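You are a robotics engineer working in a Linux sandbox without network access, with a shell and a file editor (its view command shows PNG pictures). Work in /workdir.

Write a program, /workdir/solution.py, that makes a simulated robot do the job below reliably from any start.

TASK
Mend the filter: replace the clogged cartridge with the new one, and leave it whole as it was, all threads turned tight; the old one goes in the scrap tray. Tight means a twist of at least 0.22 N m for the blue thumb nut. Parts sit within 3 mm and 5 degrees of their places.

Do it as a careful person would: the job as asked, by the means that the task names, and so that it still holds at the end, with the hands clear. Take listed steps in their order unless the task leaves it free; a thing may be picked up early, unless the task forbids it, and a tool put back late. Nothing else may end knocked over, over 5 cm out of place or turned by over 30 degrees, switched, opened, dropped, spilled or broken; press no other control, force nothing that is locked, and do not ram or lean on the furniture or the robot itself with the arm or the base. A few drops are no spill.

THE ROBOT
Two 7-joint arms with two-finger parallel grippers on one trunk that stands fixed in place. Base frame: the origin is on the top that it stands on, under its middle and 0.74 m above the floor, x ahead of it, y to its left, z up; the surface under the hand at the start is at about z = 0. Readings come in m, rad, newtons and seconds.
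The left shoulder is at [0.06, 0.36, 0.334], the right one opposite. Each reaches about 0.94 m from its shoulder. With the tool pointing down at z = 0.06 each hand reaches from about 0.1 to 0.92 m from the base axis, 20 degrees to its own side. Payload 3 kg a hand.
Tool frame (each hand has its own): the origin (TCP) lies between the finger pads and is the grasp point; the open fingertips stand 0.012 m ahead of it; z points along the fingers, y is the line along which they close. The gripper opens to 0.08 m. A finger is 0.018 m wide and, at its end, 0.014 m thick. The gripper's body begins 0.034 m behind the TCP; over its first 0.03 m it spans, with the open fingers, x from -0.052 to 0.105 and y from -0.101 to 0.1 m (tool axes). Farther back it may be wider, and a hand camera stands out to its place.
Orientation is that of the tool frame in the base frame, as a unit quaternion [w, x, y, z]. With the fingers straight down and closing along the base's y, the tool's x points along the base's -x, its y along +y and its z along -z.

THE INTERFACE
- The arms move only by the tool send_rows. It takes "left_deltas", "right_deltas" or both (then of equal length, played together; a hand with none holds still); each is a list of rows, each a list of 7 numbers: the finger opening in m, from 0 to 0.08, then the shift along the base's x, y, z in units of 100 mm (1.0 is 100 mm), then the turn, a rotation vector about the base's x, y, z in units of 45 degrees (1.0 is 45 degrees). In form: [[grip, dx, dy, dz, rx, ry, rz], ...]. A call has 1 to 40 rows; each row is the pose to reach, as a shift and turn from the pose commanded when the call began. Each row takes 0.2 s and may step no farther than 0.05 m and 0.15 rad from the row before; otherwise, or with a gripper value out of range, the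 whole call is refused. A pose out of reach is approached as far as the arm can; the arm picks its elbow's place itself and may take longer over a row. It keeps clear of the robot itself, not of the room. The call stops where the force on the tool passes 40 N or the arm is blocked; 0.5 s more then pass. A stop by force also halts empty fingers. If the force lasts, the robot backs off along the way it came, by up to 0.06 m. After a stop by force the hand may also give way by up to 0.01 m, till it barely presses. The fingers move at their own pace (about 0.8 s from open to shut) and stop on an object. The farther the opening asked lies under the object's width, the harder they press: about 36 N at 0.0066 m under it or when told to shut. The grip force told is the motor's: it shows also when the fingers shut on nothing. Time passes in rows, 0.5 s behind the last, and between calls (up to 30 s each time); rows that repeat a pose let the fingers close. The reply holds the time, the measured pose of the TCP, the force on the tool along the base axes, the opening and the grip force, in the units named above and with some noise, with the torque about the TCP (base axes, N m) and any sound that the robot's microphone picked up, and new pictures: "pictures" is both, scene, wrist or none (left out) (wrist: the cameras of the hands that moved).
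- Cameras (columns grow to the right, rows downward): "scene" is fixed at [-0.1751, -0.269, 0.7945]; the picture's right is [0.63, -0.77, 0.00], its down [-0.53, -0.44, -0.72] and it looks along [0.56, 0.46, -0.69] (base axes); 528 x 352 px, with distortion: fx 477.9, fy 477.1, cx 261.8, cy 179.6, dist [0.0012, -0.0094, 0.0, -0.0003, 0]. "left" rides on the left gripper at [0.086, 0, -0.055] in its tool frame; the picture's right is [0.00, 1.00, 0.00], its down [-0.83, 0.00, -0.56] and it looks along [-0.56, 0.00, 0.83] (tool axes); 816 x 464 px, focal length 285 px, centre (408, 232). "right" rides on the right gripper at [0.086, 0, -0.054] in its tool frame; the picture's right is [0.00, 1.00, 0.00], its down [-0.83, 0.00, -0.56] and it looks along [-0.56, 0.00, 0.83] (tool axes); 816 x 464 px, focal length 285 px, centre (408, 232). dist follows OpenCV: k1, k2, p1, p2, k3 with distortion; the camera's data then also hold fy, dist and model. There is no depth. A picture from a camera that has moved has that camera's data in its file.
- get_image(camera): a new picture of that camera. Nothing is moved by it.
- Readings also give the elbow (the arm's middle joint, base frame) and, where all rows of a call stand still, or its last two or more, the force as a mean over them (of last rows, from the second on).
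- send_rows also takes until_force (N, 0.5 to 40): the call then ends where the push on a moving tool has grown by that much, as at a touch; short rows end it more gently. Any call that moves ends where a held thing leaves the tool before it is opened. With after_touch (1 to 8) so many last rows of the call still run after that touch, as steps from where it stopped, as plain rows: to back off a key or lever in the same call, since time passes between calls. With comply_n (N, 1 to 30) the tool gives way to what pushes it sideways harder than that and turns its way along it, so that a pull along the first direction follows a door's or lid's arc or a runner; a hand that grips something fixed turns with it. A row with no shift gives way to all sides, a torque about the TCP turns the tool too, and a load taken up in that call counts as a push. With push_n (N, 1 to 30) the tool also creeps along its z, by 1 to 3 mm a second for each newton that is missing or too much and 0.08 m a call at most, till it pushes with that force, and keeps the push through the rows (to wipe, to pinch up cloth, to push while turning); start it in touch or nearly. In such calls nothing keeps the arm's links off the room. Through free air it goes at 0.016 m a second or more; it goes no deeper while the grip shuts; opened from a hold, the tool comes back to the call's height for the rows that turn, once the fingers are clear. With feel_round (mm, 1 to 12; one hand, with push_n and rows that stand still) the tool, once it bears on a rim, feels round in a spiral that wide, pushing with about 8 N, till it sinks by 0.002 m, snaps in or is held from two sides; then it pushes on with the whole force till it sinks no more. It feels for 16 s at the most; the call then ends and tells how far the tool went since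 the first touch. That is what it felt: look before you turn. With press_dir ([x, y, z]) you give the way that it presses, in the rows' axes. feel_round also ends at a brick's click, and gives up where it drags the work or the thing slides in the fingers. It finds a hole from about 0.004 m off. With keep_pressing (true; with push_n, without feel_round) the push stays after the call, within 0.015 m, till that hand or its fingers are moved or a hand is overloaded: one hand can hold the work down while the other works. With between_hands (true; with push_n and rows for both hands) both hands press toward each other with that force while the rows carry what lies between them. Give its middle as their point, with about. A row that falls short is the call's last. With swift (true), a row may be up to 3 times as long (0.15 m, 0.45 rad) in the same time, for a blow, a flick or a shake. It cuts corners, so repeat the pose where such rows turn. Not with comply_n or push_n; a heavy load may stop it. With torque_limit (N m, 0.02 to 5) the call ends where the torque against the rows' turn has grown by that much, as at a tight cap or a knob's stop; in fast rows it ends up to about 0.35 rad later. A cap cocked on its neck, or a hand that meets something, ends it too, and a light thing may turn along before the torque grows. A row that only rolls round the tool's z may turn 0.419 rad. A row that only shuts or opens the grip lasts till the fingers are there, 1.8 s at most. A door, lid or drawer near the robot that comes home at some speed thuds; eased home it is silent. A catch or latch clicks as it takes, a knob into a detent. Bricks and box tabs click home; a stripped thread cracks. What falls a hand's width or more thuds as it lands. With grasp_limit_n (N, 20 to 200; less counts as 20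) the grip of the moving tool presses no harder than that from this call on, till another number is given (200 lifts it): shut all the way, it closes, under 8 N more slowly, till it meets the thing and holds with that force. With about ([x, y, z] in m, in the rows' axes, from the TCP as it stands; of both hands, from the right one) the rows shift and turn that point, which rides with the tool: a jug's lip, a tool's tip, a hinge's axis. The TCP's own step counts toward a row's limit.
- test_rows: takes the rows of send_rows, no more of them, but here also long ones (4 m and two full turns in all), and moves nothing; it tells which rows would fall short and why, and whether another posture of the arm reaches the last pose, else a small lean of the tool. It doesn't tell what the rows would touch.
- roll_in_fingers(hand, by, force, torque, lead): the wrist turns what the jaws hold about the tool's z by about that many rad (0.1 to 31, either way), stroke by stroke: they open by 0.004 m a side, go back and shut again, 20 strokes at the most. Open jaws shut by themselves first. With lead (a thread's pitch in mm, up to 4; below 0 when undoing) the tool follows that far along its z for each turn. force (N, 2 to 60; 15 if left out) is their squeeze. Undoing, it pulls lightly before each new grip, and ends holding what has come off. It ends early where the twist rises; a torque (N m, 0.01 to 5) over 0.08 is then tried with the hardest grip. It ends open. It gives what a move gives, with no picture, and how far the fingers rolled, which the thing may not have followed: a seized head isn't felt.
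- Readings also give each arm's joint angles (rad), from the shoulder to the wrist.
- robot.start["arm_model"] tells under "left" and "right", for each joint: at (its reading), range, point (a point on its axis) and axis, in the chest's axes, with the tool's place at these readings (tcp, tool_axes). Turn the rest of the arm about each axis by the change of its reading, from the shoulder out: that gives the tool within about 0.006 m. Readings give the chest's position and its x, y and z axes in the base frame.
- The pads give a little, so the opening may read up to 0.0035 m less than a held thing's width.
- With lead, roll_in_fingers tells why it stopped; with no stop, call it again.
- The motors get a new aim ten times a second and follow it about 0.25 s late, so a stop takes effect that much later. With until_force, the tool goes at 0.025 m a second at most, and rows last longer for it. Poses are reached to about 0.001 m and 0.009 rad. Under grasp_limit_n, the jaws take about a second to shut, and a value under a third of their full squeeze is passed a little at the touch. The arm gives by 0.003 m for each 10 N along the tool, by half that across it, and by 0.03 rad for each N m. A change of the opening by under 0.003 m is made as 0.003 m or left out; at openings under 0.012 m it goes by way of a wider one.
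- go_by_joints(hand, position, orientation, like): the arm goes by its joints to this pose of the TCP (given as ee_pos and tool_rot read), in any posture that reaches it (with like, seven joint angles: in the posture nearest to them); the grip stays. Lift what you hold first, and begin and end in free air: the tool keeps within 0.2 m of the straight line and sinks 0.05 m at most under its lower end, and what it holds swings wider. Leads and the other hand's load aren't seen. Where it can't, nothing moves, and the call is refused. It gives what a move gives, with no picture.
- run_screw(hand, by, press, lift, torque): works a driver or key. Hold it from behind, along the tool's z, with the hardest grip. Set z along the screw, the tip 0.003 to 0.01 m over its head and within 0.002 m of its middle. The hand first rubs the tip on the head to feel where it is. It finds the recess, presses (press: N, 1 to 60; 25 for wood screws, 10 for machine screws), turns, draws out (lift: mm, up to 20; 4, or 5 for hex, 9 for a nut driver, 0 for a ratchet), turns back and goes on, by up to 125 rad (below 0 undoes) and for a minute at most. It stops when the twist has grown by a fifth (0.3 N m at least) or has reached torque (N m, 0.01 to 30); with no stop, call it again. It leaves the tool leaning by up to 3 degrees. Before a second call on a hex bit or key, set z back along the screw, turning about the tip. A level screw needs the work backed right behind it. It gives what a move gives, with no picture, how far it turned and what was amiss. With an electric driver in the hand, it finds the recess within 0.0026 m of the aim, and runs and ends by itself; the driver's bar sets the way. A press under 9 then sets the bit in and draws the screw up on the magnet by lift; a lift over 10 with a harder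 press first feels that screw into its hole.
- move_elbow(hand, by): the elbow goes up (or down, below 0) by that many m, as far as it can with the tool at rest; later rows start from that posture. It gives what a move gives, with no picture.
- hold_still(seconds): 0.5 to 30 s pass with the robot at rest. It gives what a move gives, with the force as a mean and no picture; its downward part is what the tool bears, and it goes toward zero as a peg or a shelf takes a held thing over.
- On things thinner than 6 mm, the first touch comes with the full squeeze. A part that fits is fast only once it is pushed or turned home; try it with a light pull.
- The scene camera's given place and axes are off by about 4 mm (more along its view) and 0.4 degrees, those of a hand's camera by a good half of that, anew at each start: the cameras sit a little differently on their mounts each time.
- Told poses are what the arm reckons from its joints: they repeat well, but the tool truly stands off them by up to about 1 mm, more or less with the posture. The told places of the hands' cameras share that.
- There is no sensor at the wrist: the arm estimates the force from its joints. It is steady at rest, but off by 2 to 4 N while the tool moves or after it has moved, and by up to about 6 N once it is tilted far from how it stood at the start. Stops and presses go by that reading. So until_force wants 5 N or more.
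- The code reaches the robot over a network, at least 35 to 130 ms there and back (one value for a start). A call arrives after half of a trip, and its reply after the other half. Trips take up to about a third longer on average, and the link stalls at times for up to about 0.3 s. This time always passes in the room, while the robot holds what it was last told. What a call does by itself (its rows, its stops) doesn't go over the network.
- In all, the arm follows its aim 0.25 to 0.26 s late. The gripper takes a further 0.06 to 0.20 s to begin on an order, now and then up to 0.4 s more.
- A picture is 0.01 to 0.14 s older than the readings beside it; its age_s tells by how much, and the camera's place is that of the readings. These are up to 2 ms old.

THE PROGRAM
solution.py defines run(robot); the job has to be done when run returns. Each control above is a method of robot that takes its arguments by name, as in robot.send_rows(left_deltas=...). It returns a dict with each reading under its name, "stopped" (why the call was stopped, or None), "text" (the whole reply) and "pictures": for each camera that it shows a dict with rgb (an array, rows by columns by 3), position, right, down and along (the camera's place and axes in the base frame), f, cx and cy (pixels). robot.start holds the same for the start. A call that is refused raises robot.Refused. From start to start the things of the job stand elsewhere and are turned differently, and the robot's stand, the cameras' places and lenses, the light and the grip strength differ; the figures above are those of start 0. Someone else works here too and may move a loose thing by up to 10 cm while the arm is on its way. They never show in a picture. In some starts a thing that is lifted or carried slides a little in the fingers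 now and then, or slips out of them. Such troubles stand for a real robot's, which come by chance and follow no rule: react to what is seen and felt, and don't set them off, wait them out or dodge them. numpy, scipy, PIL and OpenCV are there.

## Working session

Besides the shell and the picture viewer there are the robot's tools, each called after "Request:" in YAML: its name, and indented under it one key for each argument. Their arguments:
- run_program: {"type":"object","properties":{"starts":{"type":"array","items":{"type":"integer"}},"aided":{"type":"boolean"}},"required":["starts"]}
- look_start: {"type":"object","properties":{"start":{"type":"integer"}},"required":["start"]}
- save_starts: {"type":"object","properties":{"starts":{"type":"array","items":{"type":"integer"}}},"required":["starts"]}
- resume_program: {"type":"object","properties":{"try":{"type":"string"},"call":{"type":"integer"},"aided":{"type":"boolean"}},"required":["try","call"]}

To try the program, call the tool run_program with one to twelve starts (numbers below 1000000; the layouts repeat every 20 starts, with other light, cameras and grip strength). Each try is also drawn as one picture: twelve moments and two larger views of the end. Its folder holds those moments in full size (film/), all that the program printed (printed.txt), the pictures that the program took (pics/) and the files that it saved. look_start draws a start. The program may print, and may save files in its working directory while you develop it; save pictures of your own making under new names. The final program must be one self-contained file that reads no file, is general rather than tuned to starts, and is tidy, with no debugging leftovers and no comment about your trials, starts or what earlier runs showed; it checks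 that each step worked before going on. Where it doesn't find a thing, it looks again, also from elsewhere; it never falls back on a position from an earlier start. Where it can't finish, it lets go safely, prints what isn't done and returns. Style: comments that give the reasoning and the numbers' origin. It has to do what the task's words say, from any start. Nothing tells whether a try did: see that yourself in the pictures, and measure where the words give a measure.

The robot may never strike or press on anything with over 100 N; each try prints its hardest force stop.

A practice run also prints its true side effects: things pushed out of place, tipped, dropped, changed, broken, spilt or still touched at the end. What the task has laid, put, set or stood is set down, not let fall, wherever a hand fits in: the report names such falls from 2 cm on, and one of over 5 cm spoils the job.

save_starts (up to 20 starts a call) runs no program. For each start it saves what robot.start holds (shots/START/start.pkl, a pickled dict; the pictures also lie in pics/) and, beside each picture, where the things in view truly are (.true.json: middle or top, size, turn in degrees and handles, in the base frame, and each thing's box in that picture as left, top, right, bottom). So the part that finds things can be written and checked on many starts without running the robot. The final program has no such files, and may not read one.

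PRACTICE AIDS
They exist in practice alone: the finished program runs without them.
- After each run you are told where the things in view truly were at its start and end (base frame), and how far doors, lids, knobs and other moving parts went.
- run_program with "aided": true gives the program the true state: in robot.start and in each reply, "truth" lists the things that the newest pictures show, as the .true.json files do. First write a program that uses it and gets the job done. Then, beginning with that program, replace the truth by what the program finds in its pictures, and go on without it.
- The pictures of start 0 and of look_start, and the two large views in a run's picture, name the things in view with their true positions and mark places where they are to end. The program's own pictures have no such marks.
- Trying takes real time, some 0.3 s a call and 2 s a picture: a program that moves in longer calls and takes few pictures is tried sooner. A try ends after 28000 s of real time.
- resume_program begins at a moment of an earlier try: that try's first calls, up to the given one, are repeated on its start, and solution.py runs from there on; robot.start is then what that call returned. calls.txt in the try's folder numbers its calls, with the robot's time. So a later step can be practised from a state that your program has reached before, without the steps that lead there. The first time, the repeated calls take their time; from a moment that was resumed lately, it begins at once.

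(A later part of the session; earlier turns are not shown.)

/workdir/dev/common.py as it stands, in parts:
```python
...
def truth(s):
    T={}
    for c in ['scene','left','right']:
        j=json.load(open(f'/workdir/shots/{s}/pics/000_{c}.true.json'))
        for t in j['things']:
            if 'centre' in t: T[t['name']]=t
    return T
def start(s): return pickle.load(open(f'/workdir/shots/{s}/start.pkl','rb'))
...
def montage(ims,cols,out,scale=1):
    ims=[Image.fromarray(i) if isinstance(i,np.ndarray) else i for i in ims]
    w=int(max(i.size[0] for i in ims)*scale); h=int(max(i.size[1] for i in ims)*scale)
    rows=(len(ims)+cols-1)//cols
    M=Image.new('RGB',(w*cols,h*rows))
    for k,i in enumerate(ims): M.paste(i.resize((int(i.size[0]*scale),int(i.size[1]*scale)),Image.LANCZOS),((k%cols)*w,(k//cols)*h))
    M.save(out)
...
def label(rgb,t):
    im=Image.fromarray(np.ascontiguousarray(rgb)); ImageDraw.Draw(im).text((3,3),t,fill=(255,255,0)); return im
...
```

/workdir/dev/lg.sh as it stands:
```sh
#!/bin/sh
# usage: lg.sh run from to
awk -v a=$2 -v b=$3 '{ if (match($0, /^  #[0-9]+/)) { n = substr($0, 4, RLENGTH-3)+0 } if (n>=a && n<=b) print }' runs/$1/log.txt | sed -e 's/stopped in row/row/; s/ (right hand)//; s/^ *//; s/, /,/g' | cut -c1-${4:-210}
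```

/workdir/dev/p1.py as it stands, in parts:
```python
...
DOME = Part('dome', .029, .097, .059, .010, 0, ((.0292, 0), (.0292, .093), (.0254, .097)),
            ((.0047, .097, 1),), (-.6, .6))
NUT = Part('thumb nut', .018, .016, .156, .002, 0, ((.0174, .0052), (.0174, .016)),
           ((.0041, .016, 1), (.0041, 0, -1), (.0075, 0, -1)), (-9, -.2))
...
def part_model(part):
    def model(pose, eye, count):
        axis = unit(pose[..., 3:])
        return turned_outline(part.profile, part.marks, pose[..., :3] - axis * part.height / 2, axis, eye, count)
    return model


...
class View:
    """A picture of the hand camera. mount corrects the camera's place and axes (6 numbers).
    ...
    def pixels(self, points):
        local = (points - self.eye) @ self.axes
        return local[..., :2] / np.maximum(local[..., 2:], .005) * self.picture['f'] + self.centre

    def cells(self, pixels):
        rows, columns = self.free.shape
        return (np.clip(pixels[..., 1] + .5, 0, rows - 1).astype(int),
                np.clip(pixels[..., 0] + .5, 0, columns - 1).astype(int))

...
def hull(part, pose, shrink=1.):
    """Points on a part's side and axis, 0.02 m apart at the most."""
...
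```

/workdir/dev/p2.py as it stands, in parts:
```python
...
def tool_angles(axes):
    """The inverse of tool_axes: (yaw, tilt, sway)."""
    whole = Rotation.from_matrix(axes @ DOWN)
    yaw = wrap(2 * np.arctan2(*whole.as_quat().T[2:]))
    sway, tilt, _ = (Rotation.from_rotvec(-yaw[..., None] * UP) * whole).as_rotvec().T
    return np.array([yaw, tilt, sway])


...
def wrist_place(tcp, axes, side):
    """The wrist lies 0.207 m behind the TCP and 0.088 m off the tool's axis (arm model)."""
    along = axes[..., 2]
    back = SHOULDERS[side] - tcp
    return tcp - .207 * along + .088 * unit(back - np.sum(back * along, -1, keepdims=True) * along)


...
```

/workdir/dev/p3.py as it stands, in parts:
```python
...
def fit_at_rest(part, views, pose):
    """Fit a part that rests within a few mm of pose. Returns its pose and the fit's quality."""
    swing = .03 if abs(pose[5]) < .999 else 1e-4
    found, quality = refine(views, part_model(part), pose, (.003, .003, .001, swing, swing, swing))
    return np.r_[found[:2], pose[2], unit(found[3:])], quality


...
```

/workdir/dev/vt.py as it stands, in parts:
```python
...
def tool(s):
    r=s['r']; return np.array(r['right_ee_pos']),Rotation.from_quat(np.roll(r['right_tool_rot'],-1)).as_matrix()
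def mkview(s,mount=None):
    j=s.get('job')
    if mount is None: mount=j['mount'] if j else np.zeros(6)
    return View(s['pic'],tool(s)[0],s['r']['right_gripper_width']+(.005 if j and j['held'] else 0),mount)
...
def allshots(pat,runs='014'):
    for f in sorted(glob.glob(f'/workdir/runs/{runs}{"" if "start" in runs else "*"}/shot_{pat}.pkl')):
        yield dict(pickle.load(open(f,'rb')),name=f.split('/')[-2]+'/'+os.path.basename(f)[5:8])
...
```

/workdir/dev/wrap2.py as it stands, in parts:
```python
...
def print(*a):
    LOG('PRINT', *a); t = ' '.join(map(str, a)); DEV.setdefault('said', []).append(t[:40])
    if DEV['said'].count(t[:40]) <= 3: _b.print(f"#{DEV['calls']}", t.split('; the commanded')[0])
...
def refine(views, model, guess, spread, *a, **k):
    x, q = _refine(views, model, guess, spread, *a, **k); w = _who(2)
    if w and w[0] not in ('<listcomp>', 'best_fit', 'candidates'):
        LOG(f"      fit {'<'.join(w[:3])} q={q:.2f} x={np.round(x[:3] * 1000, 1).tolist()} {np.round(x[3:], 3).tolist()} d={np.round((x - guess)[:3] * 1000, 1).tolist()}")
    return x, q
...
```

```bash
cd /workdir && cat > dev/d1.py <<'E'
from vt import *
ims=[]
for s in allshots('*confirm*','016_start5'):
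    if s['call']<340: continue
    t=s['truth']['dome']; v=mkview(s)
    up=1 if t['tilt']<90 else -1
    pose=np.r_[t['centre'],0,0,up]
    P=v.pixels(hull(DOME,pose)); lo=np.maximum(P.min(0)-15,0).astype(int); hi=(P.max(0)+15).astype(int)
    im=cv2.resize(s['pic']['rgb'][lo[1]:hi[1],lo[0]:hi[0]],None,fx=2.6,fy=2.6,interpolation=cv2.INTER_CUBIC)
    ims.append(label(im,f"{s['name']} tilt {t['tilt']}"))
montage(ims[:8],4,'dev/a.png')
E
cd dev && python d1.py 2>&1 | tail -3; cd ..; python - <<'E'
import sys; sys.path.insert(0,'dev')
E
ls dev/dev 2>/dev/null; sh dev/lg.sh 016_start5 505 516 400 | grep -v '^fit\|^best'; sh dev/lg.sh 016_start9 476 490 400 | grep -v '^fit\|^best'
```

```text
    fp = builtins.open(filename, "w+b")
FileNotFoundError: [Errno 2] No such file or directory: 'dev/a.png'
#505 t=911/1284 r go<helper_sets_down<turn_over<bring_within_grip p=[379.0,-100.3,330.6] F=[0.5,0.3,-1.8] Tz=0.03 w=0.08 q4=2.83 q7=-0.91
#506 t=915/1289 r go<helper_sets_down<turn_over<bring_within_grip p=[399.8,-300.0,321.4] F=[0.6,1.0,0.4] Tz=0.25 w=0.08 q4=2.65 q7=-0.38
#507 t=919/1296 l go<helper_sets_down<turn_over<bring_within_grip p=[380.6,80.5,330.6] F=[-0.3,0.6,-0.2] Tz=0.2 w=0.0578 q4=2.46 q7=0.60 || dome=[0.381,0.081,0.289] tilt 180 yaw 62.0
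#508 t=921/1301 l go<travel<helper_sets_down<turn_over p=[280.9,-92.6,276.3] F=[1.3,1.0,0.9] Tz=0.26 w=0.0578 q4=2.30 q7=1.07 || dome=[0.282,-0.092,0.235] tilt 180 yaw 63.0
#509 t=929/1312 l touch_down<helper_sets_down<turn_over<bring_within_grip p=[281.1,-92.5,107.4] F=[0.2,-0.1,2.1] Tz=0.15 w=0.0578 q4=2.38 q7=1.35 || dome=[0.282,-0.092,0.066] tilt 180 yaw 63.0
#510 t=931/1317 l touch_down<helper_sets_down<turn_over<bring_within_grip p=[281.0,-93.0,99.0] F=[0.8,0.2,1.2] Tz=0.19 w=0.0578 q4=2.37 q7=1.36 row 7 (left hand): the force on the tool changed by as much as was asked || dome=[0.282,-0.093,0.058] tilt 180 yaw 63.0
#511 t=932/1318 l jaws<let_go<helper_sets_down<turn_over p=[281.0,-93.0,98.9] F=[0.8,0.5,1.1] Tz=0.19 w=0.0798 q4=2.37 q7=1.36
#512 t=934/1320 l go<rise<park_helper<helper_sets_down p=[280.5,-92.2,277.0] F=[0.1,1.3,0.2] Tz=0.15 w=0.0798 q4=2.30 q7=1.07 left hand out of reach,approached as far as the arm can: row 6 (row 6: the arm would meet the other arm; short by 0.012 m and 0.0 rad)
PRINT Setback: the arm fell short.
#513 t=934/1321 l go<rise<park_helper<take_stock p=[280.7,-92.3,276.6] F=[0.0,1.3,0.3] Tz=0.14 w=0.0798 q4=2.30 q7=1.07 left hand out of reach,approached as far as the arm can: row 1 (row 1: the arm would meet the other arm; short by 0.022 m and 0.0 rad)
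PRINT Setback: the arm fell short.
#514 t=935/1321 l go<rise<park_helper<take_stock p=[280.7,-92.3,276.6] F=[0.0,1.3,0.4] Tz=0.14 w=0.0798 q4=2.30 q7=1.07 left hand out of reach,approached as far as the arm can: row 1 (row 1: the arm would meet the other arm; short by 0.022 m and 0.0 rad)
PRINT Setback: the arm fell short.
#515 t=936/1322 l go<rise<park_helper<take_stock p=[280.7,-92.3,276.6] F=[0.0,1.3,0.3] Tz=0.16 w=0.0798 q4=2.30 q7=1.07 left hand out of reach,approached as far as the arm can: row 1 (row 1: the arm would meet the other arm; short by 0.022 m and 0.0 rad)
PRINT Setback: the arm fell short.
#516 t=936/1322 l go<rise<park_helper<take_stock p=[280.7,-92.3,276.6] F=[0.1,1.4,0.3] Tz=0.15 w=0.0798 q4=2.30 q7=1.07 left hand out of reach,approached as far as the arm can: row 1 (row 1: the arm would meet the other arm; short by 0.022 m and 0.0 rad)
PRINT Setback: the arm fell short.
#476 t=942/1384 r jaws<let_go<turn_over<bring_within_grip p=[381.2,0.6,331.2] F=[2.3,-6.4,2.6] Tz=0.55 w=0.08 q4=2.73 q7=-0.88
#477 t=943/1386 r go<helper_sets_down<turn_over<bring_within_grip p=[380.8,-99.5,330.5] F=[0.6,-5.5,1.2] Tz=0.38 w=0.08 q4=2.85 q7=-0.89
#478 t=947/1391 r go<helper_sets_down<turn_over<bring_within_grip p=[400.7,-299.6,321.6] F=[-0.8,0.8,-0.6] Tz=0.09 w=0.08 q4=2.64 q7=-0.48
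#479 t=950/1397 l go<helper_sets_down<turn_over<bring_within_grip p=[381.5,78.5,331.6] F=[-2.0,4.0,-2.9] Tz=-0.14 w=0.0566 q4=2.83 q7=0.07 left hand out of reach,approached as far as the arm can: row 7 (row 7: joint 3,5 at its end (1 is at the shoulder); short by 0.001 m and 0.087 rad) || dome=[0.405,0.05,0.32] tilt 77 yaw 21.0
#480 t=951/1398 l go<helper_sets_down<turn_over<bring_within_grip p=[382.0,79.0,331.8] F=[-1.3,3.8,-2.8] Tz=-0.21 w=0.0566 q4=2.83 q7=0.07 left hand out of reach,approached as far as the arm can: row 1 (row 1: joint 3,5 at its end (1 is at the shoulder); short by 0.001 m and 0.122 rad)
PRINT Setback: the arm fell short.
#481 t=952/1400 r go<helper_sets_down<take_stock p=[400.7,-299.2,321.3] F=[-0.5,1.0,-1.2] Tz=0.05 w=0.08 q4=2.64 q7=-0.48
#482 t=957/1409 l go<helper_sets_down<take_stock p=[381.5,78.6,329.7] F=[-1.6,-0.6,-0.9] Tz=-0.01 w=0.0566 q4=2.45 q7=0.97 || dome=[0.382,0.079,0.29] tilt 1 yaw -146.0
#483 t=959/1413 l go<travel<helper_sets_down<take_stock p=[380.6,-82.8,276.2] F=[-1.3,0.5,-3.4] Tz=0.04 w=0.0566 q4=2.14 q7=0.88 || dome=[0.381,-0.082,0.237] tilt 1 yaw -146.0
#484 t=967/1424 l touch_down<helper_sets_down<take_stock p=[380.7,-82.4,107.8] F=[-3.4,-0.4,0.5] Tz=0.12 w=0.0566 q4=2.21 q7=0.59 || dome=[0.381,-0.081,0.068] tilt 1 yaw -146.0
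#485 t=969/1428 l touch_down<helper_sets_down<take_stock p=[380.4,-82.7,97.4] F=[-3.1,-0.7,1.3] Tz=0.04 w=0.0566 q4=2.20 q7=0.55 row 9 (left hand): the force on the tool changed by as much as was asked || dome=[0.381,-0.082,0.058] tilt 1 yaw -146.0
#486 t=970/1429 l jaws<let_go<helper_sets_down<take_stock p=[380.5,-82.7,97.3] F=[-2.8,-0.8,0.9] Tz=0.04 w=0.0797 q4=2.20 q7=0.55
#487 t=972/1431 l go<rise<park_helper<helper_sets_down p=[381.1,-82.1,293.8] F=[-1.6,-0.4,-0.1] Tz=0.12 w=0.0797 q4=2.12 q7=0.88 left hand out of reach,approached as far as the arm can: row 7 (row 7: the arm would meet the other arm; short by 0.026 m and 0.0 rad)
PRINT Setback: the arm fell short.
#488 t=973/1431 l go<rise<park_helper<take_stock p=[381.1,-82.2,293.6] F=[-1.6,-0.4,-0.2] Tz=0.11 w=0.0797 q4=2.12 q7=0.88 left hand out of reach,approached as far as the arm can: row 1 (row 1: the arm would meet the other arm; short by 0.026 m and 0.0 rad)
PRINT Setback: the arm fell short.
#489 t=974/1432 l go<rise<park_helper<take_stock p=[381.1,-82.2,293.6] F=[-1.6,-0.4,-0.1] Tz=0.11 w=0.0797 q4=2.12 q7=0.88 left hand out of reach,approached as far as the arm can: row 1 (row 1: the arm would meet the other arm; short by 0.026 m and 0.0 rad)
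PRINT Setback: the arm fell short.
#490 t=975/1432 l go<rise<park_helper<take_stock p=[381.1,-82.2,293.6] F=[-1.6,-0.4,-0.1] Tz=0.12 w=0.0797 q4=2.12 q7=0.88 left hand out of reach,approached as far as the arm can: row 1 (row 1: the arm would meet the other arm; short by 0.026 m and 0.0 rad)
PRINT Setback: the arm fell short.
```

```bash
cd /workdir && sed -i "s#'dev/a.png'#'/workdir/dev/a.png'#" dev/d1.py && python dev/d1.py
```

```text
(no output)
```

View /workdir/dev/a.png

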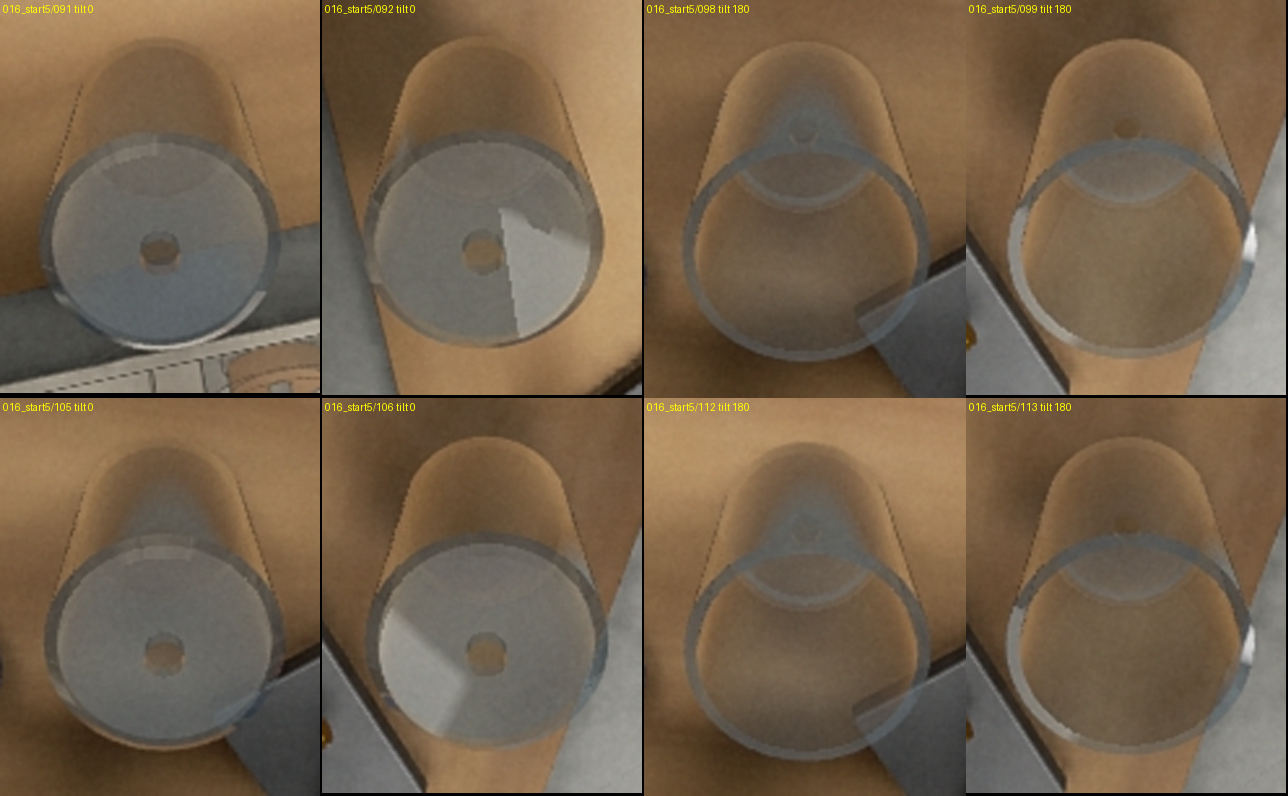

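```bash
cd /workdir && cat > dev/d2.py <<'E'
from vt import *
from collections import Counter
C=Counter()
for f in sorted(glob.glob('/workdir/runs/01[1-6]*/shot_*.pkl')):
    s=pickle.load(open(f,'rb'))
    for k in ('dome','nut'):
        t=s['truth'].get(k)
        if t and t['tilt']>20 and t['centre'][2]<.07:
            C[(f.split('/')[-2],k,round(t['tilt']/10)*10,tuple(np.round(t['centre'],2)))]+=1
for k,v in C.items(): print(k,v)
print(t)
E
python dev/d2.py
```

```text
('011_start10', 'dome', 90, (np.float64(0.41), np.float64(-0.09), np.float64(0.04))) 6
('014_start9', 'nut', 180, (np.float64(0.34), np.float64(-0.1), np.float64(0.02))) 122
('016_start5', 'dome', 180, (np.float64(0.28), np.float64(-0.1), np.float64(0.06))) 6
('016_start5', 'dome', 180, (np.float64(0.28), np.float64(-0.09), np.float64(0.06))) 6
('016_start9', 'dome', 180, (np.float64(0.38), np.float64(-0.08), np.float64(0.06))) 24
{'name': 'blue thumb nut', 'centre': [0.285, -0.087, 0.017], 'size': [0.036, 0.036, 0.016], 'yaw': -66.0, 'tilt': 0, 'foot_top_z': [0.009, 0.025]}
```

```bash
cd /workdir && cat > dev/d3.py <<'E'
from vt import *
ims=[]
def crop(s,k,part,z=3):
    t=s['truth'][k]
    v=View(s['pic'],tool(s)[0],s['r']['right_gripper_width'],np.zeros(6))
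    c=v.pixels(np.array(t['centre'])); d=np.linalg.norm(v.eye-t['centre']); R=int(285*np.hypot(part.radius,part.height/2)/d*1.3)
    if not (R<c[0]<816-R and R<c[1]<464-R) or d>.36: return None
    im=cv2.resize(s['pic']['rgb'][int(c[1])-R:int(c[1])+R,int(c[0])-R:int(c[0])+R],(300,300),interpolation=cv2.INTER_CUBIC)
    return label(im,f"{s['name']} {k} tilt {t['tilt']} d={d:.2f}")
n=0
for s in allshots('*','011_start10'):
    t=s['truth'].get('dome')
    if t and 80<t['tilt']<100 and (i:=crop(s,'dome',DOME)): ims.append(i)
for s in allshots('*','014_start9'):
    t=s['truth'].get('nut')
    if t and t['tilt']>170 and (i:=crop(s,'nut',NUT)):
        n+=1
        if n%5==1 and n<25: ims.append(i)
for s in allshots('*look_over*','016_start3'):
    t=s['truth'].get('nut')
    if t and t['centre'][2]<.03 and (i:=crop(s,'nut',NUT)) and len(ims)<12: ims.append(i)
montage(ims,4,'/workdir/dev/a.png')
E
python dev/d3.py
```

```text
(no output)
```

View /workdir/dev/a.png

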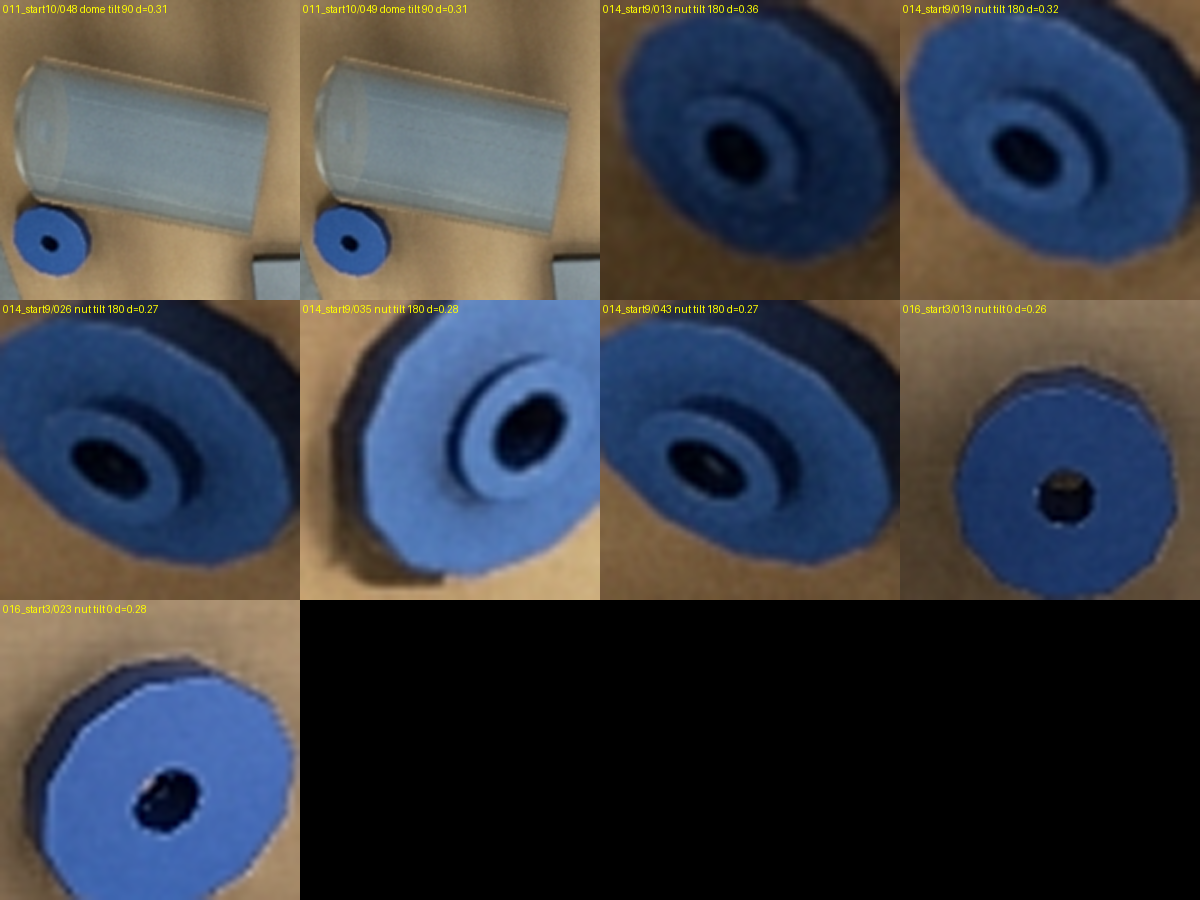

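```bash
cd /workdir && cat > dev/d4.py <<'E'
from vt import *
def tell(part,views,pose,reaches=(2,1.5)):
    def model(p,eye,count):
        return tuple(c[-count//3:] for c in part_model(part)(p,eye,count))
    return refine(views,model,pose,(.001,.001,.001,.01,.01,.01),reaches)[1]
from collections import defaultdict
R=defaultdict(list)
for s in allshots('*','016'):
    if 'look_at' not in glob.glob(f"/workdir/runs/{s['name'].split('/')[0]}/shot_{s['name'][-3:]}*")[0]: continue
    for k,part in (('dome',DOME),('nut',NUT)):
        t=s['truth'].get(k)
        if not t or t['centre'][2]>.07 or s['job']['held']: continue
        if np.hypot(*(tool(s)[0]-t['centre'])[:2])>.03: continue
        v=mkview(s); out=[]
        for way in (1,-1):
            pose,q=fit_at_rest(part,[v],np.r_[t['centre'],0,0,way]); out+=[q,tell(part,[v],pose)]
        R[k,round(t['tilt']/90)*90].append(out)
for k,v in R.items():
    v=np.array(v); print(k,len(v),'min',v.min(0).round(2),'med',np.median(v,0).round(2),'max',v.max(0).round(2))
out=[]
for s in allshots('*','014_start9'):
    t=s['truth'].get('nut')
    if t and t['tilt']>170:
        v=View(s['pic'],tool(s)[0],s['r']['right_gripper_width'],np.zeros(6))
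        c=v.pixels(np.array(t['centre'])); d=np.linalg.norm(v.eye-t['centre'])
        if not (30<c[0]<786 and 30<c[1]<434) or d>.3 or not v.free[v.cells(c)]: continue
        o=[]
        for way in (1,-1):
            pose,q=refine([v],part_model(NUT),np.r_[t['centre'],0,0,way],(.004,.004,.001,1e-4,1e-4,1e-4),(9,7,5,3,2,1.5)); o+=[q,tell(NUT,[v],pose)]
        out.append(o)
v=np.array(out); print('nut180',len(v),'min',v.min(0).round(2),'med',np.median(v,0).round(2),'max',v.max(0).round(2))
E
python dev/d4.py; python - <<'E'
import sys; sys.path.insert(0,'/workdir/dev')
from common import *
montage([label(start(s)['pictures']['scene']['rgb'],str(s)) for s in (0,1,2,3,5,9)],3,'/workdir/dev/b.png')
E
```

```text
('nut', 0) 32 min [0.72 0.   0.43 0.  ] med [0.79 0.   0.53 0.02] max [0.83 0.   0.58 0.08]
('dome', 0) 61 min [0.48 0.57 0.36 0.  ] med [0.59 0.68 0.54 0.  ] max [0.67 0.84 0.67 0.  ]
('dome', 180) 24 min [0.39 0.   0.58 0.  ] med [0.46 0.02 0.69 0.  ] max [0.57 0.06 0.81 0.  ]
nut180 25 min [0.23 0.   0.15 0.16] med [0.59 0.   0.74 0.63] max [0.89 0.   0.79 0.8 ]
```

View /workdir/dev/b.png

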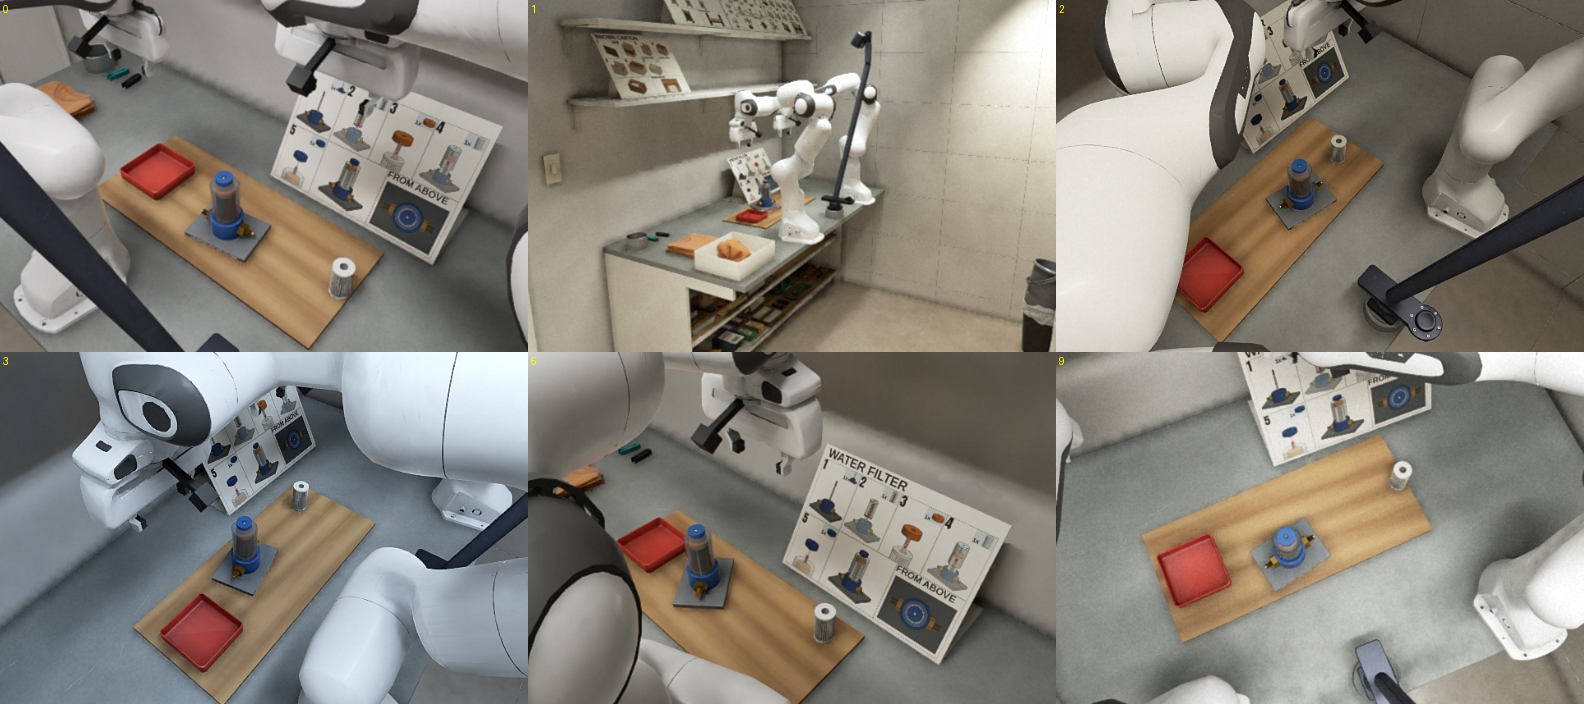

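```bash
cd /workdir && grep -h 'out of reach' runs/01[56]*/log.txt | grep -v 'park_helper' | sed -e 's/F=\[[^]]*\]//; s/out of reach, approached as far as the arm can://' | cut -c1-260 | head -40; python - <<'E'
import sys; sys.path.insert(0,'/workdir/dev')
from vt import *
for run,call in (('016_start5',205),('016_start39',136),('016_start16',139),('016_start16',143)):
    best=min(allshots('*check_hold*',run),key=lambda s:abs(s['call']-call))
    tcp,ax=tool(best); r=best['r']
    print(run,best['call'],tcp,np.degrees(tool_angles(ax)).round(),wrist_place(tcp,ax,'right').round(3),'elbows',r['right_elbow'],r['left_elbow'],r['left_joint angles'])
E
```

```text
  #141 t=248/408 r go<travel<set_down<scrap p=[316.7, 341.5, 266.5]  Tz=0.09 w=0.0398 q4=1.46 q7=-1.61 right hand  row 5 (row 5: the arm would meet the other arm; short by 0.03 m and 0.105 rad) || old=[0.309, 0.34, 0.229] tilt 11 yaw 85.0
  #145 t=256/422 r touch_down<set_down<take_stock p=[321.0, 404.6, 165.3]  Tz=0.21 w=0.0398 q4=1.40 q7=-1.81 right hand  row 21 (row 21: the arm would meet the other arm; short by 0.004 m and 0.0 rad) || old=[0.321, 0.405, 0.127] tilt 1 yaw 115.0
  #146 t=257/423 r touch_down<set_down<take_stock p=[320.8, 404.7, 165.0]  Tz=0.2 w=0.0398 q4=1.40 q7=-1.81 right hand  row 2 (row 2: the arm would meet the other arm; short by 0.003 m and 0.0 rad)
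  #236 t=425/652 l go<travel<helper_sets_down<turn_over p=[379.3, -118.1, 290.0]  Tz=-0.13 w=0.058 q4=2.09 q7=0.98 left hand  row 7 (row 7: the arm would meet the other arm; short by 0.018 m and 0.0 rad) || dome=[0.38, -0.122, 0.249] tilt 175 yaw -91.0
  #247 t=436/671 l go<travel<helper_sets_down<take_stock p=[381.1, -117.2, 321.4]  Tz=0.01 w=0.058 q4=2.04 q7=0.97 left hand  row 2 (row 2: the arm would meet the other arm; short by 0.023 m and 0.0 rad) stopped in row 3 (right hand): the force on the tool pas
  #251 t=440/678 l go<travel<helper_sets_down<take_stock p=[383.4, -118.0, 323.1]  Tz=0.16 w=0.058 q4=2.02 q7=0.96 left hand  row 2 (row 2: the arm would meet the other arm; short by 0.027 m and 0.0 rad) stopped in row 2 (right hand): the force on the tool pas
  #255 t=444/684 l go<travel<helper_sets_down<take_stock p=[384.5, -116.8, 324.2]  Tz=0.02 w=0.058 q4=2.02 q7=0.96 left hand  row 2 (row 2: the arm would meet the other arm; short by 0.026 m and 0.0 rad) stopped in row 2 (right hand): the force on the tool pas
  #259 t=447/691 l go<travel<helper_sets_down<take_stock p=[386.3, -115.8, 324.5]  Tz=-0.11 w=0.058 q4=2.01 q7=0.95 left hand  row 2 (row 2: the arm would meet the other arm; short by 0.024 m and 0.0 rad) stopped in row 2 (left hand): the force on the tool pas
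  #263 t=451/698 l go<travel<helper_sets_down<take_stock p=[386.4, -114.0, 324.9]  Tz=-0.09 w=0.058 q4=2.04 q7=0.95 left hand  row 2 (row 2: the arm would meet the other arm; short by 0.022 m and 0.0 rad) stopped in row 2 (left hand): the force on the tool pas
  #267 t=455/704 l go<travel<helper_sets_down<take_stock p=[387.8, -115.0, 324.2]  Tz=-0.03 w=0.058 q4=2.02 q7=0.95 left hand  row 2 (row 2: the arm would meet the other arm; short by 0.025 m and 0.0 rad) stopped in row 2 (right hand): the force on the tool pa
  #271 t=459/712 l go<travel<helper_sets_down<take_stock p=[388.9, -115.4, 324.4]  Tz=0.0 w=0.058 q4=2.02 q7=0.96 left hand  row 2 (row 2: the arm would meet the other arm; short by 0.021 m and 0.0 rad) stopped in row 2 (right hand): the force on the tool pass
  #275 t=463/718 l go<travel<helper_sets_down<take_stock p=[388.3, -117.6, 322.3]  Tz=-0.15 w=0.058 q4=2.02 q7=0.95 left hand  row 2 (row 2: the arm would meet the other arm; short by 0.022 m and 0.0 rad) stopped in row 2 (left hand): the force on the tool pas
  #279 t=467/725 l go<travel<helper_sets_down<take_stock p=[389.3, -117.4, 322.2]  Tz=0.01 w=0.058 q4=2.02 q7=0.95 left hand  row 2 (row 2: the arm would meet the other arm; short by 0.021 m and 0.0 rad) stopped in row 2 (left hand): the force on the tool pass
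  #283 t=471/731 l go<travel<helper_sets_down<take_stock p=[389.8, -115.5, 325.9]  Tz=-0.11 w=0.058 q4=2.03 q7=0.94 left hand  row 2 (row 2: the arm would meet the other arm; short by 0.022 m and 0.0 rad) stopped in row 2 (left hand): the force on the tool pas
  #287 t=475/737 l go<travel<helper_sets_down<take_stock p=[391.7, -116.1, 323.7]  Tz=0.15 w=0.058 q4=2.01 q7=0.95 left hand  row 2 (row 2: the arm would meet the other arm; short by 0.024 m and 0.0 rad) stopped in row 2 (right hand): the force on the tool pas
  #291 t=479/744 l go<travel<helper_sets_down<take_stock p=[390.7, -115.3, 324.4]  Tz=-0.08 w=0.058 q4=2.01 q7=0.95 left hand  row 2 (row 2: the arm would meet the other arm; short by 0.019 m and 0.0 rad) stopped in row 2 (right hand): the force on the tool pa
  #295 t=482/750 l go<travel<helper_sets_down<take_stock p=[390.7, -115.7, 324.0]  Tz=-0.06 w=0.058 q4=2.01 q7=0.95 left hand  row 2 (row 2: the arm would meet the other arm; short by 0.017 m and 0.0 rad) stopped in row 2 (right hand): the force on the tool pa
  #299 t=486/757 l go<travel<helper_sets_down<take_stock p=[391.2, -114.0, 324.3]  Tz=0.08 w=0.058 q4=2.01 q7=0.95 left hand  row 2 (row 2: the arm would meet the other arm; short by 0.018 m and 0.0 rad) stopped in row 2 (right hand): the force on the tool pas
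  #303 t=490/764 l go<travel<helper_sets_down<take_stock p=[391.8, -115.9, 323.3]  Tz=-0.06 w=0.058 q4=2.02 q7=0.94 left hand  row 2 (row 2: the arm would meet the other arm; short by 0.015 m and 0.0 rad) stopped in row 2 (right hand): the force on the tool pa
  #307 t=494/770 l go<travel<helper_sets_down<take_stock p=[392.2, -116.4, 323.5]  Tz=0.1 w=0.058 q4=2.02 q7=0.95 left hand  row 2 (row 2: the arm would meet the other arm; short by 0.019 m and 0.0 rad) stopped in row 2 (right hand): the force on the tool pass
  #311 t=498/777 l go<travel<helper_sets_down<take_stock p=[393.2, -115.9, 324.8]  Tz=0.04 w=0.058 q4=2.01 q7=0.95 left hand  row 2 (row 2: the arm would meet the other arm; short by 0.017 m and 0.0 rad) stopped in row 2 (right hand): the force on the tool pas
  #315 t=502/783 l go<travel<helper_sets_down<take_stock p=[394.1, -116.2, 324.0]  Tz=0.01 w=0.058 q4=2.01 q7=0.94 left hand  row 2 (row 2: the arm would meet the other arm; short by 0.016 m and 0.0 rad) stopped in row 2 (right hand): the force on the tool pas
  #319 t=506/789 l go<travel<helper_sets_down<take_stock p=[395.0, -119.7, 325.0]  Tz=-0.03 w=0.058 q4=2.01 q7=0.95 left hand  row 2 (row 2: the arm would meet the other arm; short by 0.016 m and 0.0 rad) stopped in row 2 (right hand): the force on the tool pa
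  #138 t=240/416 r touch_down<set_down<scrap<take_off p=[364.6, 280.6, 194.6]  Tz=0.15 w=0.0395 q4=1.05 q7=-0.73 right hand  row 16 (row 16: the arm would meet the other arm; short by 0.005 m and 0.0 rad) || old=[0.364, 0.281, 0.156] tilt 0 yaw 26.0
  #139 t=241/417 r touch_down<set_down<scrap<take_off p=[364.6, 280.6, 194.5]  Tz=0.15 w=0.0395 q4=1.06 q7=-0.73 right hand  row 2 (row 2: the arm would meet the other arm; short by 0.004 m and 0.0 rad)
  #207 t=365/561 r touch_down<set_down<bring_within_grip<put_on p=[271.5, 85.8, 136.5]  Tz=0.19 w=0.0397 q4=2.52 q7=2.05 right hand  row 25 (row 25: the arm would meet the robot's body; short by 0.005 m and 0.0 rad) || new=[0.272, 0.086, 0.11] tilt 179 yaw -75
  #208 t=366/563 r touch_down<set_down<bring_within_grip<put_on p=[271.5, 85.7, 136.5]  Tz=0.19 w=0.0397 q4=2.52 q7=2.05 right hand  row 2 (row 2: the arm would meet the robot's body; short by 0.004 m and 0.0 rad)
  #541 t=956/1334 l go<rise<leave p=[280.7, -92.3, 276.6]  Tz=0.14 w=0.0798 q4=2.30 q7=1.07 left hand  row 1 (row 1: the arm would meet the other arm; short by 0.012 m and 0.0 rad)
  #479 t=950/1397 l go<helper_sets_down<turn_over<bring_within_grip p=[381.5, 78.5, 331.6]  Tz=-0.14 w=0.0566 q4=2.83 q7=0.07 left hand  row 7 (row 7: joint 3, 5 at its end (1 is at the shoulder); short by 0.001 m and 0.087 rad) || dome=[0.405, 0.05, 0.32] til
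  #480 t=951/1398 l go<helper_sets_down<turn_over<bring_within_grip p=[382.0, 79.0, 331.8]  Tz=-0.21 w=0.0566 q4=2.83 q7=0.07 left hand  row 1 (row 1: joint 3, 5 at its end (1 is at the shoulder); short by 0.001 m and 0.122 rad)
016_start5 205 [0.2706 0.086  0.2549] [  0. -52.   0.] [ 0.099 -0.001  0.371] elbows [-0.1529, -0.243, 0.5521] [-0.0069, 0.4022, 0.651] [-0.122, -0.396, -0.654, 2.435, -0.276, 1.044, -0.599]
016_start39 136 [0.3639 0.2802 0.267 ] [135.  38.  -0.] [0.231 0.296 0.448] elbows [0.2009, -0.0969, 0.467] [0.0031, 0.39, 0.654] [-0.241, -0.368, -0.545, 2.438, -0.222, 1.033, -0.642]
016_start16 143 [0.3212 0.4044 0.2678] [-135.   37.    0.] [0.224 0.241 0.388] elbows [0.2501, -0.1441, 0.4889] [0.0289, 0.364, 0.6592] [-0.564, -0.325, -0.243, 2.443, -0.091, 1.016, -0.747]
016_start16 143 [0.3212 0.4044 0.2678] [-135.   37.    0.] [0.224 0.241 0.388] elbows [0.2501, -0.1441, 0.4889] [0.0289, 0.364, 0.6592] [-0.564, -0.325, -0.243, 2.443, -0.091, 1.016, -0.747]
```

```bash
cd /workdir && cat dev/t1.py; cat runs/016_start5/../016_start5/calls.txt 2>/dev/null | head -3; ls runs/016_start5 | grep -v shot_; python - <<'E'
import sys; sys.path.insert(0,'/workdir/dev')
from common import *
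for s in range(20):
    T=truth(s); print(s,{k.split()[-1]:(np.round(t['centre'][:2],2).tolist(),t.get('yaw')) for k,t in T.items() if k.split()[-1] not in ('nut','dome','plate') and 'clogged' not in k})
E
```

```text
import sys,time; sys.path.insert(0,'dev')
from vt import *
class FR:
    def __init__(s): s.start=start(0)
for s in range(20):
    T=truth(s); J=Job(FR()); b=J.bench; t=T['scrap tray']; b.tray=place(t,90)
    b.board=np.r_[b.tray[:2]-.225*plan_axes(b.tray[2])[1][:2],b.tray[2]]; b.move_head(place(T['filter head'],90)); b.poses[NEW]=np.r_[T['new cartridge']['centre'],UP]
    t0=time.time(); out=[]
    a=lambda p:'%d/%d'%tuple(np.round(np.degrees(tool_angles(p.axes))[:2]))
    f=lambda p:None if p is None else '(%.2f,%.2f %s)'%(*p.tcp[:2],a(p))
    for part in (NUT,DOME,PLATE,OLD):
        if part is NUT: hold=np.r_[0,0,NUT.height/2-NUT.depth,-UP]; g=None
        else: g,hold=J.choose_grasp(part,[J.can_set_down(part,UPRIGHT,part is OLD)])
        b.take(part); J.hand.part,J.hand.hold=part,hold
        spot = PLATE in b.stack and placement(b, PLATE, np.r_[0, 0, PLATE.height / 2, -UP])
        p,_=J.choose_spot([footprint(spot)] if part is DOME and spot else ()); b.poses[part]=b.resting(part,in_base(hold,*p)); out.append((a(g) if g else '')+f(p))
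    out.append('|')
    for part in (NEW,PLATE,DOME,NUT):
        g,hold=J.choose_grasp(part,[fits_over_rod]); b.take(part); J.hand.part,J.hand.hold=part,hold
        room = b.room(*J.hand.carrying(np.r_[b.head[:2],part.seat],YAWS), gape(part), b.obstacles(at_rod=True))
        k=np.argmax(np.minimum(room, AMPLE_ROOM) - .004 * np.abs(YAWS))
        out.append(f'{a(g)}>{np.degrees(YAWS[k]):.0f}[{room[k]*1000:.0f}]'); b.stack.append(part); b.move_head(b.head)
    print(s,np.round(b.head[:2],2),*out,round(time.time()-t0,1),flush=True)
1 1.4 s send_rows
2 2.5 s send_rows
3 4.3 s send_rows
calls.txt
film
film.png
log.txt
pics
printed.txt
solution.py
0 {'head': ([0.29, 0.21], -81.0), 'cartridge': ([0.32, -0.06], 34.0), 'tray': ([0.32, 0.46], -90.0), 'board': ([0.32, 0.23], -90.0), 'leaflet': ([0.59, 0.04], -90.0)}
1 {'head': ([0.4, 0.08], -120.0), 'cartridge': ([0.35, -0.2], -169.0), 'tray': ([0.36, 0.28], -88.0), 'leaflet': ([0.64, -0.16], -88.0), 'board': ([0.37, 0.06], -88.0)}
2 {'head': ([0.33, -0.08], -103.0), 'cartridge': ([0.35, -0.24], -145.0), 'tray': ([0.36, 0.22], -87.0), 'board': ([0.37, -0.0], -87.0)}
3 {'head': ([0.41, 0.19], -79.0), 'cartridge': ([0.41, -0.06], -137.0), 'leaflet': ([0.63, -0.13], -94.0), 'tray': ([0.37, 0.4], -93.0), 'board': ([0.36, 0.17], -93.0)}
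4 {'head': ([0.31, 0.07], -76.0), 'cartridge': ([0.36, -0.17], 36.0), 'board': ([0.36, 0.05], -90.0), 'leaflet': ([0.63, -0.23], -87.0), 'tray': ([0.36, 0.27], -90.0), 'peg': ([0.61, 0.69], -82.0)}
5 {'head': ([0.37, 0.02], -142.0), 'cartridge': ([0.44, -0.27], 25.0), 'tray': ([0.37, 0.2], -91.0), 'leaflet': ([0.63, -0.28], -92.0)}
6 {'head': ([0.39, 0.0], -84.0), 'cartridge': ([0.4, -0.27], -70.0), 'leaflet': ([0.62, -0.25], -90.0), 'tray': ([0.35, 0.21], -88.0), 'board': ([0.36, -0.01], -88.0)}
7 {'head': ([0.34, 0.01], -41.0), 'cartridge': ([0.35, -0.29], 115.0), 'leaflet': ([0.64, -0.2], -89.0), 'tray': ([0.37, 0.2], -90.0)}
8 {'head': ([0.37, 0.02], -96.0), 'cartridge': ([0.36, -0.2], 18.0), 'tray': ([0.35, 0.28], -87.0), 'leaflet': ([0.64, -0.18], -90.0), 'board': ([0.37, 0.05], -87.0)}
9 {'head': ([0.32, 0.07], -78.0), 'cartridge': ([0.39, -0.23], -117.0), 'leaflet': ([0.64, -0.18], -90.0), 'tray': ([0.36, 0.28], -87.0), 'board': ([0.37, 0.06], -87.0)}
10 {'head': ([0.33, 0.05], -92.0), 'cartridge': ([0.34, -0.17], 109.0), 'leaflet': ([0.63, -0.17], -92.0), 'tray': ([0.37, 0.27], -90.0), 'board': ([0.37, 0.04], -90.0)}
11 {'head': ([0.31, 0.01], -91.0), 'cartridge': ([0.41, -0.29], 112.0), 'tray': ([0.37, 0.2], -90.0), 'leaflet': ([0.63, -0.29], -93.0), 'board': ([0.37, -0.02], -90.0)}
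12 {'head': ([0.38, -0.08], -85.0), 'cartridge': ([0.44, -0.28], 111.0), 'leaflet': ([0.64, -0.3], -89.0), 'tray': ([0.36, 0.19], -87.0)}
13 {'head': ([0.33, -0.11], -103.0), 'cartridge': ([0.47, -0.26], 12.0), 'leaflet': ([0.64, -0.27], -91.0), 'board': ([0.37, -0.05], -86.0), 'tray': ([0.35, 0.18], -86.0)}
14 {'head': ([0.35, -0.02], -108.0), 'cartridge': ([0.4, -0.23], -171.0), 'leaflet': ([0.65, -0.28], -90.0), 'tray': ([0.37, 0.22], -88.0)}
15 {'head': ([0.35, -0.06], -134.0), 'cartridge': ([0.43, -0.24], 39.0), 'leaflet': ([0.64, -0.2], -88.0), 'tray': ([0.36, 0.22], -91.0)}
16 {'head': ([0.36, 0.14], -118.0), 'cartridge': ([0.29, -0.03], 51.0), 'tray': ([0.32, 0.4], -90.0), 'leaflet': ([0.58, -0.08], -91.0), 'board': ([0.32, 0.18], -90.0), 'peg': ([0.56, 0.79], -82.0)}
17 {'head': ([0.4, 0.07], -82.0), 'cartridge': ([0.34, -0.22], -74.0), 'leaflet': ([0.61, -0.18], -91.0), 'tray': ([0.35, 0.3], -89.0), 'board': ([0.35, 0.08], -89.0)}
18 {'head': ([0.36, 0.08], -113.0), 'cartridge': ([0.34, -0.23], 165.0), 'leaflet': ([0.64, -0.18], -94.0), 'tray': ([0.37, 0.28], -92.0), 'board': ([0.36, 0.06], -92.0)}
19 {'head': ([0.33, 0.0], -109.0), 'cartridge': ([0.44, -0.2], 137.0), 'tray': ([0.36, 0.28], -89.0), 'board': ([0.36, 0.06], -89.0), 'leaflet': ([0.64, -0.18], -91.0)}
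```

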